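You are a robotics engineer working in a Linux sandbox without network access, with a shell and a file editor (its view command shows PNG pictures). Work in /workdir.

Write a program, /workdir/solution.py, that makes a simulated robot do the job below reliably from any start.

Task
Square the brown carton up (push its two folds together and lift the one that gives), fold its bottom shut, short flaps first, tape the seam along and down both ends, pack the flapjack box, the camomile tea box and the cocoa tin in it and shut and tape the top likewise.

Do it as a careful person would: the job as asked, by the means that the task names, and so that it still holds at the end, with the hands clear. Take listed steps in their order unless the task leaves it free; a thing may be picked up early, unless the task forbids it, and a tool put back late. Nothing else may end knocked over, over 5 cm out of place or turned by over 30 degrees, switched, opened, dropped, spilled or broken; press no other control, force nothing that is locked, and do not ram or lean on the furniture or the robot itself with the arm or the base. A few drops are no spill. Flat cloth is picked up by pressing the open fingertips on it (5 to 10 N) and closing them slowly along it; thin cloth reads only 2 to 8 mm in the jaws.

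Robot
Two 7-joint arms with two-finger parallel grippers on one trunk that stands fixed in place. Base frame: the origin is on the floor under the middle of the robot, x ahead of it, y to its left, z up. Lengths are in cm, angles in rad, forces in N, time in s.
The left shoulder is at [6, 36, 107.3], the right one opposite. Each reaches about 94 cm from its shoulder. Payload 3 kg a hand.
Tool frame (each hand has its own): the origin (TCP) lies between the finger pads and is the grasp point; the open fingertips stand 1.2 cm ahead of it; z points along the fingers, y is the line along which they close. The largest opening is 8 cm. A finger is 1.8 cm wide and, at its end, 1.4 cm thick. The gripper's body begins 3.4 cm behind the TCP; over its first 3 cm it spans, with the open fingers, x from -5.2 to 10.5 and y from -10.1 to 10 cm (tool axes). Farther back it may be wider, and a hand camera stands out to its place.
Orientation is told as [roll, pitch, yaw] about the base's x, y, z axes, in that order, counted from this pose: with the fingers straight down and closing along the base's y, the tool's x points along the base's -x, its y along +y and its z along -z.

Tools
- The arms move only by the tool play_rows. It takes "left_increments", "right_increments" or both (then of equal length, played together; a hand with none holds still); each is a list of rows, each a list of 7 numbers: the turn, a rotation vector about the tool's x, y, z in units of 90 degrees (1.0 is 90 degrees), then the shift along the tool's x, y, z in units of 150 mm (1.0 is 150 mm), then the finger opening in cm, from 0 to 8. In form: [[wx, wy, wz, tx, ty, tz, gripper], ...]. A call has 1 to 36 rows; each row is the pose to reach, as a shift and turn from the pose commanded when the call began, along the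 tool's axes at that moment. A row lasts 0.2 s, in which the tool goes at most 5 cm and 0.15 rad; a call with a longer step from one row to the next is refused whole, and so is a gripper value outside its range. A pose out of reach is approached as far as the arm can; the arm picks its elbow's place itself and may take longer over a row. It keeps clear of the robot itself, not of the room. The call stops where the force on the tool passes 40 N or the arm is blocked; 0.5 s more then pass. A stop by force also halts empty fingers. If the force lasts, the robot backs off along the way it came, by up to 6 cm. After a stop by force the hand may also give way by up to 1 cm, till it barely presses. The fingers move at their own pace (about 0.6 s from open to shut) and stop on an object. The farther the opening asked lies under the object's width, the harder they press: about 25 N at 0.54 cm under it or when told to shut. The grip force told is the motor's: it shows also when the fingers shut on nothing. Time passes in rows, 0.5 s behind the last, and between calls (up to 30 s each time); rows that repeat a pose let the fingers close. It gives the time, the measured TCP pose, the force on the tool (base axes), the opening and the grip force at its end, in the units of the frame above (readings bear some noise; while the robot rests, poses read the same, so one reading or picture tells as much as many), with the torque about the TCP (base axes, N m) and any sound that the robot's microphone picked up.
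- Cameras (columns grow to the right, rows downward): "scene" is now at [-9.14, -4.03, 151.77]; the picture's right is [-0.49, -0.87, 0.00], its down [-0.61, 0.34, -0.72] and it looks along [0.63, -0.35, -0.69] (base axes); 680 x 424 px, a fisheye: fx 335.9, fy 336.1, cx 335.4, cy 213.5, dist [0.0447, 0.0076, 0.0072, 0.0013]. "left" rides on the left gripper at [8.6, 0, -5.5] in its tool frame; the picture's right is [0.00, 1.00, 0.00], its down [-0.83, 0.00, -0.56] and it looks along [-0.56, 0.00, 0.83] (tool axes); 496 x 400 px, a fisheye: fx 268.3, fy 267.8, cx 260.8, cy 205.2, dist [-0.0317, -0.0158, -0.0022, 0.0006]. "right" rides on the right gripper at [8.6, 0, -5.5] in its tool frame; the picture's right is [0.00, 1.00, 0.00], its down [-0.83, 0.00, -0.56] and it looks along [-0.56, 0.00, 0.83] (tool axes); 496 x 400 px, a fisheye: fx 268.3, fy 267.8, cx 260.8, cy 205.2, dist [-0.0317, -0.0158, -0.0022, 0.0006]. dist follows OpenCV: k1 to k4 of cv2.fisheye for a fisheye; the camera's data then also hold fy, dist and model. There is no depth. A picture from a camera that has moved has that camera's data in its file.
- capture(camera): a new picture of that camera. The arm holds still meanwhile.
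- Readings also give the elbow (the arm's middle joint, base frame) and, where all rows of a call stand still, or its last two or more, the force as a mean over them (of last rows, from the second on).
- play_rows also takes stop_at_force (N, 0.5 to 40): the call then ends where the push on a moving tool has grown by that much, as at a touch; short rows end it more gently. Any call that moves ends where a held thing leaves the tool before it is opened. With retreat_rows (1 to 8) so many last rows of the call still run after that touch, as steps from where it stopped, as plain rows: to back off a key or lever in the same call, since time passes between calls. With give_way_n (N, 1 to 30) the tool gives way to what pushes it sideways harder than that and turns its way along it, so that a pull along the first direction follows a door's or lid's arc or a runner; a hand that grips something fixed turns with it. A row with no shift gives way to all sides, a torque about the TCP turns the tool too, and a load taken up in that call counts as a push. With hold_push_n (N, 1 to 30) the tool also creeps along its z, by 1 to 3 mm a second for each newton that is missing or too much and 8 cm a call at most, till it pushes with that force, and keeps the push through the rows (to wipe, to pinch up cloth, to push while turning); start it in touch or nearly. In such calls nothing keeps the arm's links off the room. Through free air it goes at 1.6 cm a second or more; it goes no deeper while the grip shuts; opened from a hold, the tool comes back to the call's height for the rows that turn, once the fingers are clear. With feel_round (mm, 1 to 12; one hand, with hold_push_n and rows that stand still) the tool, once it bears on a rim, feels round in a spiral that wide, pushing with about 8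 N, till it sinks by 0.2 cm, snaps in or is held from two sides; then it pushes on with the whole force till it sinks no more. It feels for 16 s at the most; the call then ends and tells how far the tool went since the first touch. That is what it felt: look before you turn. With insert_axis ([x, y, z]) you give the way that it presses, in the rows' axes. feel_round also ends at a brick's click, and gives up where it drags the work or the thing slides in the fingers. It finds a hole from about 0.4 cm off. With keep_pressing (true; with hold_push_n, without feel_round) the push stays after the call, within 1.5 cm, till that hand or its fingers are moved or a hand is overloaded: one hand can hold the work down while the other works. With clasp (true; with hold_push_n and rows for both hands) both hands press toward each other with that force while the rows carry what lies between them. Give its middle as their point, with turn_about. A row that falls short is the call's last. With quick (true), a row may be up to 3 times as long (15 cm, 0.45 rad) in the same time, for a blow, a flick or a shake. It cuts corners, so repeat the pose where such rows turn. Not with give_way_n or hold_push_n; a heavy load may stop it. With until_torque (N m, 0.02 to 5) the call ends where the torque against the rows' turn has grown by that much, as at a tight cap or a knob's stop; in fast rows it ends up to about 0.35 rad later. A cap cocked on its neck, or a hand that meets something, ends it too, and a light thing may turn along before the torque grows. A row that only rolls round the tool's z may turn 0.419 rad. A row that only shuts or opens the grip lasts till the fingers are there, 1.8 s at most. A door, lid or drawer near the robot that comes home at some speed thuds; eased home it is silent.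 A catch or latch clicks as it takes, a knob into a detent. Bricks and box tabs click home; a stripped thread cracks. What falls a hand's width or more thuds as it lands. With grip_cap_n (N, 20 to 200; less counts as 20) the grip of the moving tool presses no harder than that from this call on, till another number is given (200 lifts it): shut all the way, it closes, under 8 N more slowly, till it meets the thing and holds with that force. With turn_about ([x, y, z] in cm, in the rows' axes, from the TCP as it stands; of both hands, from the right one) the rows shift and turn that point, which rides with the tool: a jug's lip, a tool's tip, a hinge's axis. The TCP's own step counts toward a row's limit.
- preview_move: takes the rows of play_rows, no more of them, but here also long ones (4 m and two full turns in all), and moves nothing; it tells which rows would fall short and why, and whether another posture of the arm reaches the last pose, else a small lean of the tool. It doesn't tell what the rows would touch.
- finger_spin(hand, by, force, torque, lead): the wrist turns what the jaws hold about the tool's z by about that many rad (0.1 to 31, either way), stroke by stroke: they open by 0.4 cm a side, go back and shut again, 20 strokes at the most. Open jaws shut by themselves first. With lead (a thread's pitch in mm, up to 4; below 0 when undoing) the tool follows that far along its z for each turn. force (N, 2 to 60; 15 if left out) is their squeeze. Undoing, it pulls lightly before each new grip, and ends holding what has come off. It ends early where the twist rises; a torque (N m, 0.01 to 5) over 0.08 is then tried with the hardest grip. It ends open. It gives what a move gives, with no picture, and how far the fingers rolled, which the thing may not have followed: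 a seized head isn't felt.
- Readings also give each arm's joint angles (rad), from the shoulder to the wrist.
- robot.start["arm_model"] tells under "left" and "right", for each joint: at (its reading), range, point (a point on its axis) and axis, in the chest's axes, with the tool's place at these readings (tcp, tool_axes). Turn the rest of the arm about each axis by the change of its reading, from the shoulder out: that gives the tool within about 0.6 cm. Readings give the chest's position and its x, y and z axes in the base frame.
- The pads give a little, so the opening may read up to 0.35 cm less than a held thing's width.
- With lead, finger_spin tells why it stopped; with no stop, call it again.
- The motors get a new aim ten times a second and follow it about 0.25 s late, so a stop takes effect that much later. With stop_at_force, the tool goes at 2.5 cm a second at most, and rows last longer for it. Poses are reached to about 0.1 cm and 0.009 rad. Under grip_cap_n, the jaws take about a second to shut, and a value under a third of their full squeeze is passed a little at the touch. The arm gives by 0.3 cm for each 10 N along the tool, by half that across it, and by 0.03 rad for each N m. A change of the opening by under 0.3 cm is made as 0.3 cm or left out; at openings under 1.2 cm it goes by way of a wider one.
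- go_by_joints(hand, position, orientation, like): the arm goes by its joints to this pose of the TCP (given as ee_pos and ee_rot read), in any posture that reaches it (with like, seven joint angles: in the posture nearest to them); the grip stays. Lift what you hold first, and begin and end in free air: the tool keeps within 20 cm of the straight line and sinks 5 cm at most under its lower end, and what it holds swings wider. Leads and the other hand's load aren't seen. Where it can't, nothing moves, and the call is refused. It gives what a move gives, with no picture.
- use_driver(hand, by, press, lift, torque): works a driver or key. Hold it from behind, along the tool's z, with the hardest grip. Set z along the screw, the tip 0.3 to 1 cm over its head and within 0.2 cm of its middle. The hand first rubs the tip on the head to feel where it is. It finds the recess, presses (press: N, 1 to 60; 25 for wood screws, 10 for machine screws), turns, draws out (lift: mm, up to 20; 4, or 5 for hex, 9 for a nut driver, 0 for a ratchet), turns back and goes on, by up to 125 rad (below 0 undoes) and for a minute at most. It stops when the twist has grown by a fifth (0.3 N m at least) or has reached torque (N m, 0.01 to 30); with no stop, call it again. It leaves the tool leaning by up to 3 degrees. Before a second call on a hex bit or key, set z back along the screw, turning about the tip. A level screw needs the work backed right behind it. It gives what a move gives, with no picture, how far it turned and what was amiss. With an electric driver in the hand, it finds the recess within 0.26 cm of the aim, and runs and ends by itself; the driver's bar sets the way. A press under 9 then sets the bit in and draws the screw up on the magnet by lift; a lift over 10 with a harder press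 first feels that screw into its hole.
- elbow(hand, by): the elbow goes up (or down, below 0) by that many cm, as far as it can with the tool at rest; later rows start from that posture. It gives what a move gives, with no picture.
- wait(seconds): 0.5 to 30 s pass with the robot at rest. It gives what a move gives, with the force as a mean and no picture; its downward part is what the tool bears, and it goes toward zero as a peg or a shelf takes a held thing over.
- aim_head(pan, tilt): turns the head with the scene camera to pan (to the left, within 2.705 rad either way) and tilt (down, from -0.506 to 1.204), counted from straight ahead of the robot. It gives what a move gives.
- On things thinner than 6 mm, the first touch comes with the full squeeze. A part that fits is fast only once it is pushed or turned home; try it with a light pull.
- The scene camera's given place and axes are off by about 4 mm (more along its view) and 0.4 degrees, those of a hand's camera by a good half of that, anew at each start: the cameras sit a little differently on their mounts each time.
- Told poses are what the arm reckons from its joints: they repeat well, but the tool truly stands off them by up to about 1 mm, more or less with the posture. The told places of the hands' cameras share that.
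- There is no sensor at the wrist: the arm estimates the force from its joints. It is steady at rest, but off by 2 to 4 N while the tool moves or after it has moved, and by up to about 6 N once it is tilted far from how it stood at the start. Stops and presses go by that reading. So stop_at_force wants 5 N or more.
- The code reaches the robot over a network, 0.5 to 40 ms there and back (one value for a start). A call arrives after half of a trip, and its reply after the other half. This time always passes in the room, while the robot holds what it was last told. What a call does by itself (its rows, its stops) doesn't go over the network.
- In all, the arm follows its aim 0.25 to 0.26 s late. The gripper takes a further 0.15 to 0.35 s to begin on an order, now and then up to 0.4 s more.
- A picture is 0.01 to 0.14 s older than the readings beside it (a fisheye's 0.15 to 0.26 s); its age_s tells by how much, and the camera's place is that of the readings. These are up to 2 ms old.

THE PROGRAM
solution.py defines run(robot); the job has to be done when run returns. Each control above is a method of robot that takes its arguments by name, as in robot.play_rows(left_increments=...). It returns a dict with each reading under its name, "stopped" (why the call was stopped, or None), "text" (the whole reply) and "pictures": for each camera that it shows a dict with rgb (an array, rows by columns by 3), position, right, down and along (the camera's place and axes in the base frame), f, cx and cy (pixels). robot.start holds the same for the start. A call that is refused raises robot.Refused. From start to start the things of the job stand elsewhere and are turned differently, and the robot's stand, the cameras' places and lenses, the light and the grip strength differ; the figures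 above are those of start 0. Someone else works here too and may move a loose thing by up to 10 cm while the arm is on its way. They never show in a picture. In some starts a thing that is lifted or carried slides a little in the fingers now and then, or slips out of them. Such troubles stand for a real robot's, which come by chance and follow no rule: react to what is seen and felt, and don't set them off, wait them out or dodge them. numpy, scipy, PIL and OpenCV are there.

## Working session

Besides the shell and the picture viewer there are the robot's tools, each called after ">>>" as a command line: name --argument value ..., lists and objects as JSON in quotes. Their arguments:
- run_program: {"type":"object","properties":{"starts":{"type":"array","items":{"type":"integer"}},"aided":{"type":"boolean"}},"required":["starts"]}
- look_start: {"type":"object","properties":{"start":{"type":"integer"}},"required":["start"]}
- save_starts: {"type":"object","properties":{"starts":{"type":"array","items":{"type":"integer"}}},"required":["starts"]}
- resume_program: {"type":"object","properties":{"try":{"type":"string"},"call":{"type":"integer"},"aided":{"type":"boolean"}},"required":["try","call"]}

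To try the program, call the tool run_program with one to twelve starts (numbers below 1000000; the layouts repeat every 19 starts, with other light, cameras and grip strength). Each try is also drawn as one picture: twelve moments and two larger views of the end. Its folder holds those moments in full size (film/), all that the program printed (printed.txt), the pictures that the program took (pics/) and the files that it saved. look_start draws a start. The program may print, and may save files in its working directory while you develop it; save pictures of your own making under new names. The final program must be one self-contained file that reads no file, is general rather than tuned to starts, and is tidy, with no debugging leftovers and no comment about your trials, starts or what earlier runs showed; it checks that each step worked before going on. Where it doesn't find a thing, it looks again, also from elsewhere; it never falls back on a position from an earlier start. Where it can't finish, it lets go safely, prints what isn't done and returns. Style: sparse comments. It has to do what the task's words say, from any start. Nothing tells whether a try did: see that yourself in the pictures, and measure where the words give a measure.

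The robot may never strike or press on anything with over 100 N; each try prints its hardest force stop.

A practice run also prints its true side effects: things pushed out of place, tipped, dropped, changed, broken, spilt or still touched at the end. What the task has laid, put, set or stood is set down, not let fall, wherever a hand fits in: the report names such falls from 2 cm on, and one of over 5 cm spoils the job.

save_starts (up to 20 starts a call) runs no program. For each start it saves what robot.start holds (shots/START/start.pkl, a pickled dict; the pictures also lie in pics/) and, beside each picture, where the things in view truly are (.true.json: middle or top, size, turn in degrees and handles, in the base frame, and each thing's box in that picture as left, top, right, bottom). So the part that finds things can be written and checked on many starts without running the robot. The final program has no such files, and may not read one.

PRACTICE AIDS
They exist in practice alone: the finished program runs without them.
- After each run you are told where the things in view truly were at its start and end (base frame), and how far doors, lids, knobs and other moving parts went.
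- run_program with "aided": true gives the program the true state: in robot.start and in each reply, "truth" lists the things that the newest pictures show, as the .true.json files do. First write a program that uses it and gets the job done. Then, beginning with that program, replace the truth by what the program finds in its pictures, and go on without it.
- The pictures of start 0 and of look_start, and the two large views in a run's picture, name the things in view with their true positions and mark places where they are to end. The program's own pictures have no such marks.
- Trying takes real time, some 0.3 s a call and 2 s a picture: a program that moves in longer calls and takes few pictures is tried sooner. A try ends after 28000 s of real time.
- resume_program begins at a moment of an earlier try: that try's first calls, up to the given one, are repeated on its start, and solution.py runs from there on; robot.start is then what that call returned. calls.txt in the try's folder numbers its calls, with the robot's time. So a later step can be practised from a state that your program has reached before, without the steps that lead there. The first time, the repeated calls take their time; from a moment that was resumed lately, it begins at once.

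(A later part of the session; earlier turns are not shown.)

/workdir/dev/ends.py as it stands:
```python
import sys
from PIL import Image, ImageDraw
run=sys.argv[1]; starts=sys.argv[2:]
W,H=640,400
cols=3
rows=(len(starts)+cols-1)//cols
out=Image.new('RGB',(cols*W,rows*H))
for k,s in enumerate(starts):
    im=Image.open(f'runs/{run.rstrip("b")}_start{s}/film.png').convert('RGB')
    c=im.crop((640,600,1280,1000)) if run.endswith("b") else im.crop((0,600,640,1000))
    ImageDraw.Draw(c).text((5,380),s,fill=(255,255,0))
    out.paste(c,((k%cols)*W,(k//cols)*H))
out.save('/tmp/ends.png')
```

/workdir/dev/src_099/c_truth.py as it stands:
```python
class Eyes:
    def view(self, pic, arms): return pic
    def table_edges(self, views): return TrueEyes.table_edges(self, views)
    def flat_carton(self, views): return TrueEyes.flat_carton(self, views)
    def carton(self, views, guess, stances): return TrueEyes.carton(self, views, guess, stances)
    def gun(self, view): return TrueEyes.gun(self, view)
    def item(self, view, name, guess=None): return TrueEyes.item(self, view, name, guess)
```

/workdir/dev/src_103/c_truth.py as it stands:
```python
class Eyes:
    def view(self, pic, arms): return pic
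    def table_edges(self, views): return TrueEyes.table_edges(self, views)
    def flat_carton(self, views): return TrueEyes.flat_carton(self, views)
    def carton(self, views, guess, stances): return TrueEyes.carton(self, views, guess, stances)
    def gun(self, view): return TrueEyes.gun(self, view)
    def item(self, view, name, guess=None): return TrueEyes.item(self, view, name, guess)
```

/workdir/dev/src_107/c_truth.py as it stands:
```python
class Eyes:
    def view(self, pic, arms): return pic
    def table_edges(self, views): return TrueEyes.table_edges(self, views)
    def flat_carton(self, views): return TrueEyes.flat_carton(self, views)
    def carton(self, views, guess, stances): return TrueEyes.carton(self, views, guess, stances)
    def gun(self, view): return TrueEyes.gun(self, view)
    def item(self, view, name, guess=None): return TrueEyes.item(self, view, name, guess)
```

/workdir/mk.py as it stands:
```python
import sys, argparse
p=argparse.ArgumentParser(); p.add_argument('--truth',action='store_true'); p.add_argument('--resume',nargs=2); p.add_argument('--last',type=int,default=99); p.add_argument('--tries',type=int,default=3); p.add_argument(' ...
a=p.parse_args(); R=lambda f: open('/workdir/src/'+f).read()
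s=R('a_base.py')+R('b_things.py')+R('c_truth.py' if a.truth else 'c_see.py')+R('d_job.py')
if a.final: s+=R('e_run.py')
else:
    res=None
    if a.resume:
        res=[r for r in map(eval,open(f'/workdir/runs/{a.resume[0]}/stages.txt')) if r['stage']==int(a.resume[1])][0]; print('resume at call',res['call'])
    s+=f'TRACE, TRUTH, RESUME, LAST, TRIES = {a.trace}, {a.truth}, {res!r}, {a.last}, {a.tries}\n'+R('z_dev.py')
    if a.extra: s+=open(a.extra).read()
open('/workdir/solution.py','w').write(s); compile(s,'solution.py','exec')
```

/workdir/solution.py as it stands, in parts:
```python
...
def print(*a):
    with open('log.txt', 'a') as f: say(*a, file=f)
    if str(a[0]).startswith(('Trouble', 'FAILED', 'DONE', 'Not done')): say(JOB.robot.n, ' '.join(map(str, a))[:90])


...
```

>>> resume_program --try "runs/107_start143" --call 259 --aided true

```text
start 143: the program ran to its end; ended at 700 s after 68 calls; force stops 0; side effects: none; picture: runs/108_start143/film.png
truly, at the start (base frame, cm): brown carton middle [65.6, -16.6, 74.2], turned -49.0 degrees; flapjack box middle [65.9, 16.4, 76.1], turned -119.0 degrees; brown carton inside top [61.9, -19.9, 81.8], turned -49.0 degrees; camomile tea box middle [84.3, 19.2, 76.4], turned 94.0 degrees; cocoa tin middle [54.3, 3.8, 76.8], turned -53.0 degrees; brown carton back bottom flap middle [68.3, -34.1, 75.1], turned to 0.0 degrees (shut 90.0, open 0.0); brown carton front bottom flap middle [58.5, -22.7, 74.2], turned to 0.0 degrees (shut 90.0, open 0.0); brown carton left bottom flap middle [56.5, -19.8, 74.8], turned to 0.0 degrees (shut 90.0, open 0.0); brown carton back wall middle [75.4, -28.0, 75.1], turned to 178.0 degrees (shut 90.0, open 0.0); brown carton left wall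 middle [63.3, -14.0, 74.8], turned to 2.0 degrees (shut 90.0, open 0.0); red tape gun middle [70.5, -53.4, 76.9], turned 2.0 degrees; brown carton back top flap middle [82.5, -21.8, 75.1], turned to 0.0 degrees (shut 90.0, open 0.0); brown carton left top flap middle [70.2, -8.1, 74.8], turned to 0.0 degrees (shut 90.0, open 0.0); brown carton front top flap middle [72.7, -10.5, 74.2], turned to 0.0 degrees (shut 90.0, open 0.0)
truly, at the end (base frame, cm): brown carton middle [58.5, -10.0, 79.7], turned 152.0 degrees; flapjack box middle [61.8, -3.4, 81.3], turned -118.0 degrees; camomile tea box middle [61.8, -3.4, 76.8], turned 63.0 degrees; cocoa tin middle [55.4, 1.7, 77.5], turned -128.0 degrees; brown carton right top flap middle [51.9, 2.2, 88.7], turned to 0.0 degrees (shut 90.0, open 0.0); brown carton back top flap middle [66.6, 6.6, 87.4], turned to -56.2 degrees (shut 90.0, open 0.0); brown carton left top flap middle [71.7, -8.3, 88.7], turned to -0.0 degrees (shut 90.0, open 0.0); brown carton front top flap middle [57.0, -12.9, 87.3], turned to -57.8 degrees (shut 90.0, open 0.0); brown carton back wall middle [65.1, 3.8, 79.7], turned to 92.6 degrees (shut 90.0, open 0.0); brown carton right wall middle [52.0, 2.2, 79.7], turned to 87.4 degrees (shut 90.0, open 0.0); brown carton left wall middle [71.7, -8.3, 79.7], turned to 87.4 degrees (shut 90.0, open 0.0); brown carton back bottom flap middle [63.3, 0.5, 74.2], turned to 90.1 degrees (shut 90.0, open 0.0); brown carton front bottom flap middle [60.3, -6.7, 74.2], turned to 90.1 degrees (shut 90.0, open 0.0); brown carton right bottom flap middle [55.4, 0.5, 74.6], turned to 89.8 degrees (shut 90.0, open 0.0); brown carton left bottom flap middle [68.2, -6.7, 74.6], turned to 89.8 degrees (shut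 90.0, open 0.0); red tape gun middle [66.9, -47.8, 76.9], turned -100.0 degrees
truly, parts that move: brown carton back bottom flap turns from 90 (shut) to 0 (open) degrees: 0 at the start, -5.5 to 90.3 on the way, 90.1 at the end; brown carton front bottom flap turns from 90 (shut) to 0 (open) degrees: 0 at the start, -1.6 to 90.3 on the way, 90.1 at the end; brown carton left bottom flap turns from 90 (shut) to 0 (open) degrees: 0 at the start, 0 to 109.7 on the way, 89.8 at the end; brown carton back wall turns from 90 (shut) to 0 (open) degrees: 178 at the start, 89.8 to 178 on the way, 92.6 at the end; brown carton left wall turns from 90 (shut) to 0 (open) degrees: 2 at the start, 2 to 90.2 on the way, 87.4 at the end; brown carton back top flap turns from 90 (shut) to 0 (open) degrees: 0 at the start, -112 to 2.5 on the way, -56.2 at the end; brown carton left top flap turns from 90 (shut) to 0 (open) degrees: 0 at the start, 0 to 0 on the way, -0 at the end; brown carton front top flap turns from 90 (shut) to 0 (open) degrees: 0 at the start, -115.5 to 1.9 on the way, -57.8 at the end
303 DONE 303
```

```bash
cd /workdir; cut -c1-190 runs/108_start143/log.txt | head -60; cat /tmp/stack.txt
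```

```text
== 6 pack the three things 235
  243 item 0.71 coco (63.4,27.6) 0 h5.6  | true coco (63.5,27.7) -68 h5.6 
  247 carton 1.29 upright (61.6,-3.1) -29.0 sk87 r-58 l-56 f2 n-3  | true upright (61.8,-3.1) -28.0 sk87 r-58 l-56 n0 f-0 4s
  251 item 0.76 coco (63.6,27.7) 0 h5.6  | true coco (63.5,27.7) -68 h5.6 
    grip left 5.3 19.2
  263 packed 0.65 coco (55.5,1.4) 0 h5.6  
  267 carton 1.20 upright (61.6,-3.1) -27.8 sk88 r-58 l-56 f2 n-2  | true upright (61.8,-3.1) -28.0 sk87 r-58 l-56 n0 f-0 
  271 item 0.97 camo (75.2,32.9) 90 h4.8  | true camo (75.1,32.8) 90 h4.8 
    grip left 5.06 18.8
    set down -0.05 off 6 [-0.3  0.8  0.3]
  283 packed 1.16 camo (61.8,-3.4) 63 h4.8  
  287 carton 1.22 upright (61.6,-3.1) -28.1 sk88 r-58 l-57 f2 n-2  | true upright (61.8,-3.1) -28.0 sk87 r-58 l-56 n0 f-0 
  291 item 0.90 flap (65.5,32.9) 90 h4.2  | true flap (65.5,32.8) -89 h4.2 
    grip left 4.59 20.5
    set down -0.09 off 6 [-0.1 -1.8 -0.4]
  303 packed 1.06 flap (61.8,-3.3) 62 h4.2  
DONE 303
888 found 562
```

```bash
cd /workdir; python mk.py --final; cp solution.py dev/final_109.py; python dev/ends.py 107 135 136 137 138 139 140 141 142 143 144 145 146; python - <<'E'
for s in (145,136,146):
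    L=[l.split() for l in open(f'runs/107_start{s}/calls.txt') if l.strip()]
    out='';
    for l in L:
        k={'play_rows':'p','wait':'w','capture':'C','go_by_joints':'J'}.get(l[3],'?')
        out+=k if k!='C' else 'C%s '%l[0]
    import re
    print(s,re.sub('p{3,}',lambda m:'p%d'%len(m[0]),out),'\n')
E
```

```text
145 ?pwC4 C5 ppwC9 p9wC20 p9wC31 p9wC42 p5wC49 p5wC56 p16JpwC76 C77 p18wC97 C98 p10wC110 C111 pwC114 C115 p8wC125 C126 p5wC133 C134 p7wC143 C144 p8wC154 C155 p20wC177 pJpwC182 p7JpwC193 p5wC200 p19Jp21wC243 C244 pwC247 C248 pJp7JpwC261 C262 pwC265 C266 p4wC272 C273 pwC276 C277 ppwC281 pwC284 p10wC296 pwC299 C300 ppwC304 p10wC316 pJwC320 C321 ppwC325 p10wC337 pwC340 C341 p4wC347 C348 pwC351 C352 p7wC361 C362 p7wC371 C372 p20wC394 pJpwC399 p5wC406 p20Jp21JwC451 C452 ppJpwC458 p7JpwC469 p 

136 ?pwC4 C5 ppwC9 p9wC20 p9wC31 p9wC42 p5wC49 p5wC56 p21JwC80 C81 p10wC93 C94 pwC97 C98 p8wC108 C109 p5wC116 C117 p7wC126 C127 p8wC137 C138 p20wC160 pJpwC165 p7JpwC176 p5wC183 p19Jp21JwC227 C228 pwC231 C232 pJp6JpJpwC246 C247 pJp7JpwC260 C261 pwC264 C265 p4wC271 C272 pwC275 C276 ppwC280 pwC283 p10wC295 pwC298 C299 ppwC303 p10wC315 pwC318 C319 ppwC323 p10wC335 pwC338 C339 p4wC345 C346 pwC349 C350 p7wC359 C360 p7wC369 C370 p20wC392 pJpwC397 p5wC404 p20Jp21JwC449 C450 ppJpwC456 p7JpwC467 p 

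146 ?pwC4 C5 ppwC9 p9wC20 p10wC32 p6wC40 ppwC44 p8wC54 pwC57 p8wC67 pwC70 p9wC81 p5wC88 p5wC95 p21JwC119 C120 p10wC132 C133 pwC136 C137 p8wC147 C148 p5wC155 C156 p7wC165 C166 p8wC176 C177 p20wC199 pJpwC204 p7JpwC215 p5wC222 p19Jp21JpwC267 pwC270 p6JpwC280 p7JpwC291 pJwC295 C296 pwC299 C300 pJp7JpwC313 C314 pwC317 C318 p4wC324 C325 pwC328 C329 ppwC333 pwC336 p10wC348 pJwC352 C353 ppwC357 pwC360 p9wC371 p10wC383 pwC386 C387 ppwC391 p10wC403 pwC406 C407 p4wC413 C414 pwC417 C418 p7wC427 C428 p7wC437 C438 p20wC460 pJpwC465 p9JwC477 pwC480 pwC483 pJpwC488 p5wC495 p41JJwC540 C541 ppJpwC547 p7JpwC558 p 
```

View /tmp/ends.png

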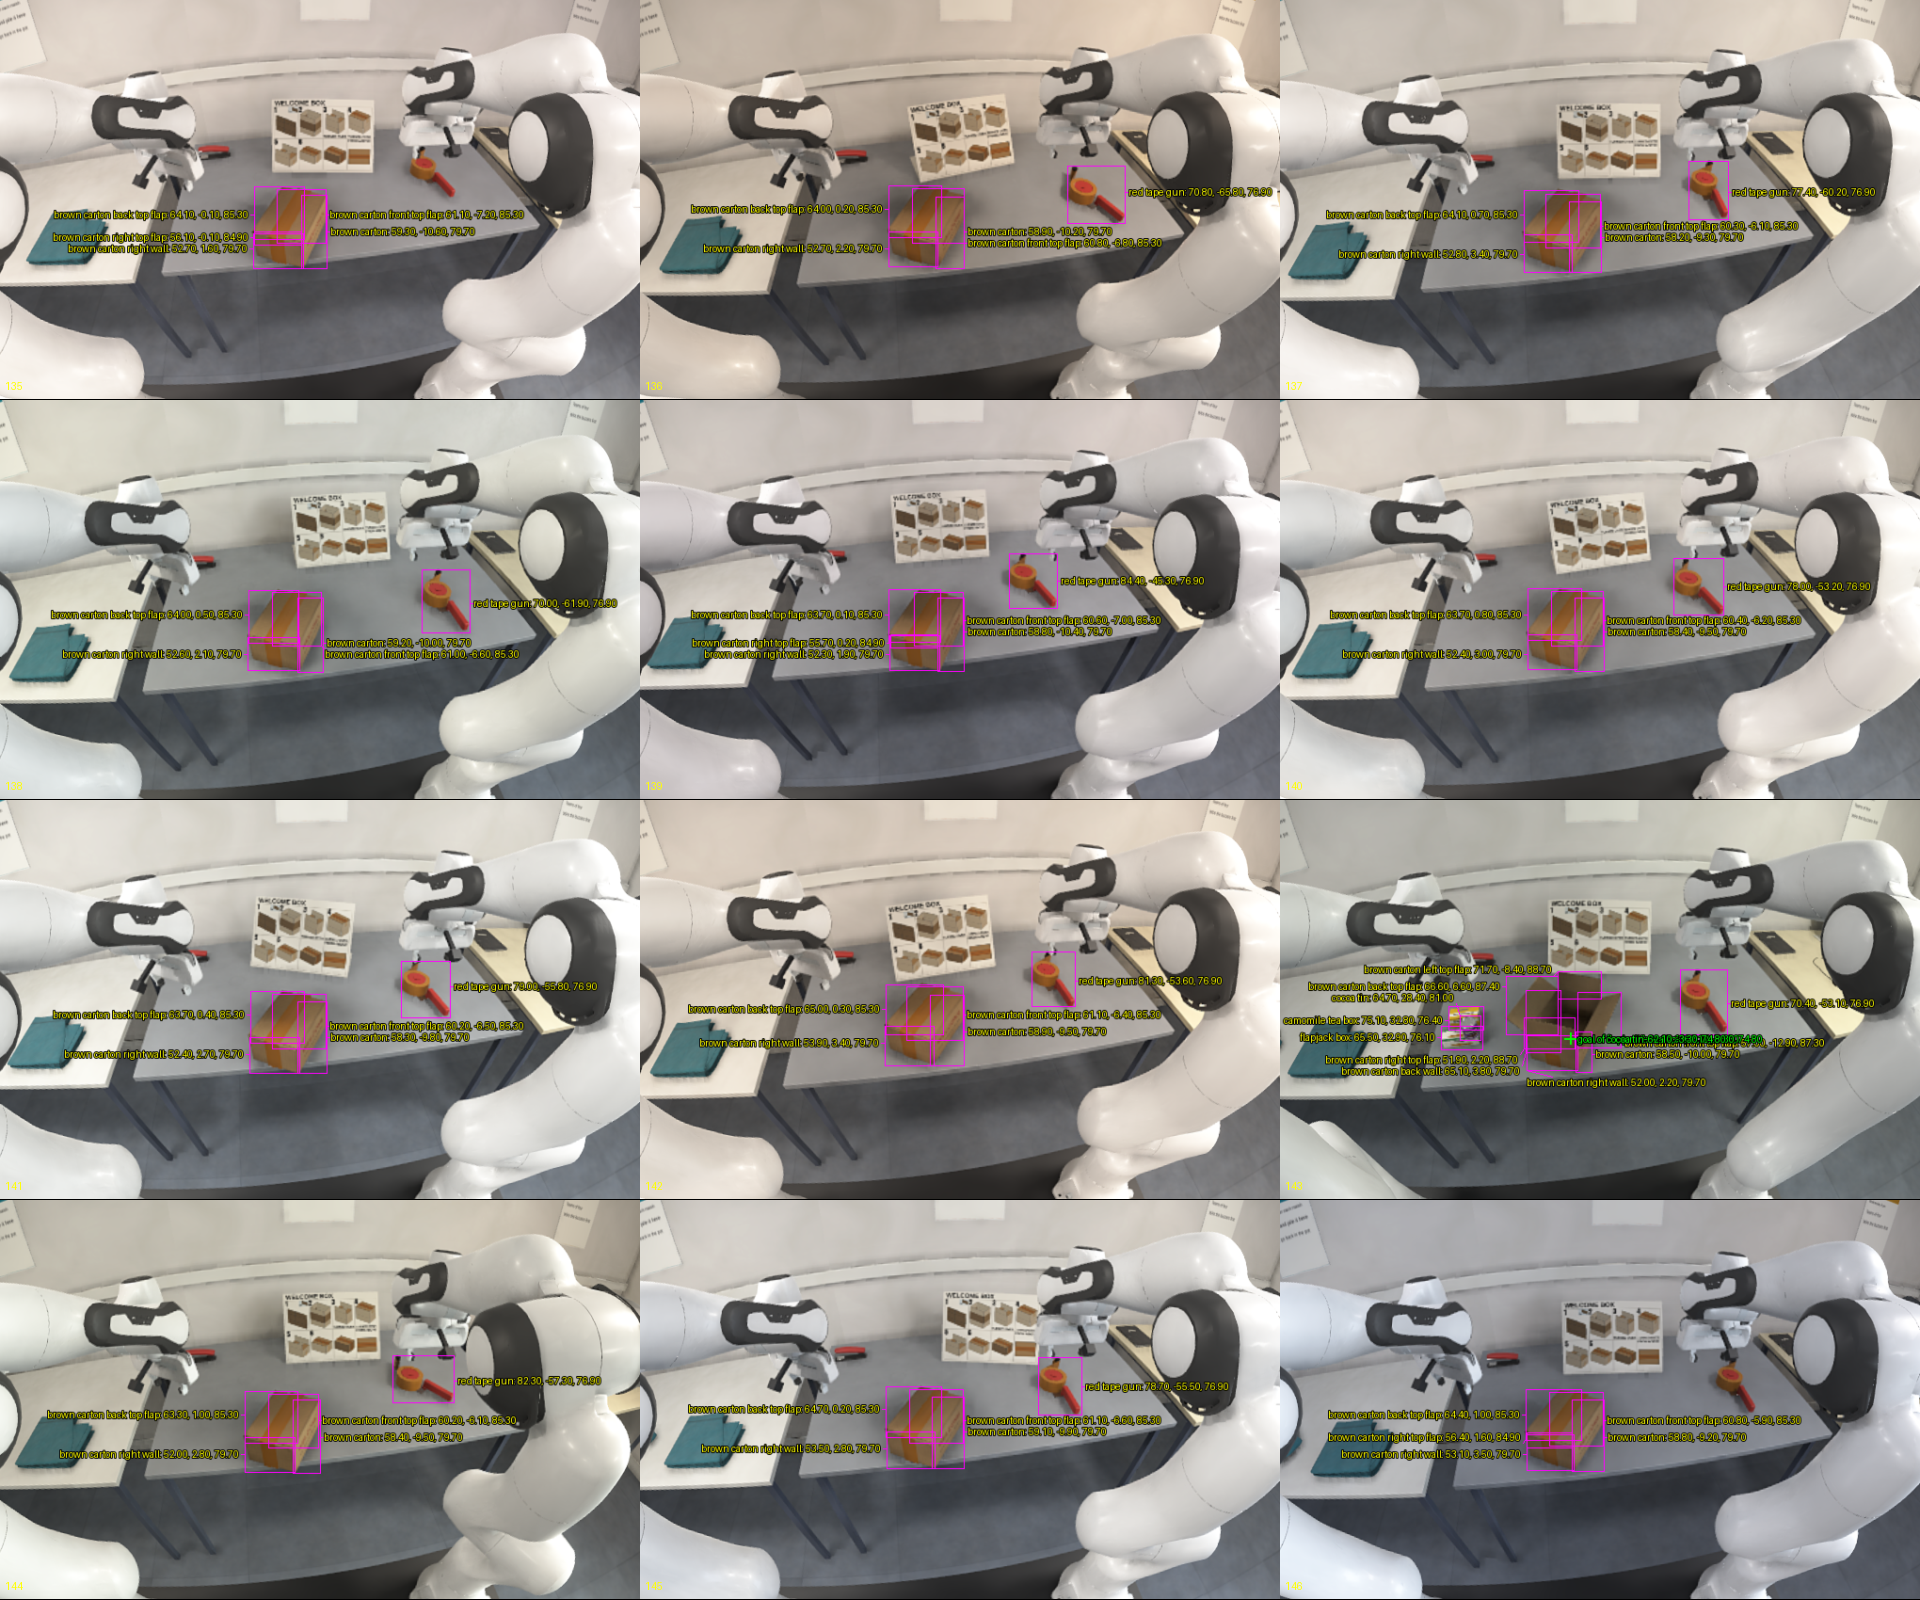

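```bash
cd /workdir; cmp solution.py dev/final_109.py && awk 'length>120' solution.py | wc -l; tail -14 solution.py; grep -n "open(\|pickle\|truth" solution.py | grep -v opened
```

```text
0


def run(robot):
    job = Job(robot)
    steps = job.steps()
    while steps and job.attempt(steps[0][1]):
        steps.pop(0)
    if not steps:
        print('The carton is packed and taped.')
        return
    if len(steps) > 1 and (not job.gun_home or job.attempt(job.put_gun_back)):
        steps.pop()
    job.attempt(lambda: job.go(**ASIDE))
    print('Not done:', '; '.join(name for name, _ in steps))
```

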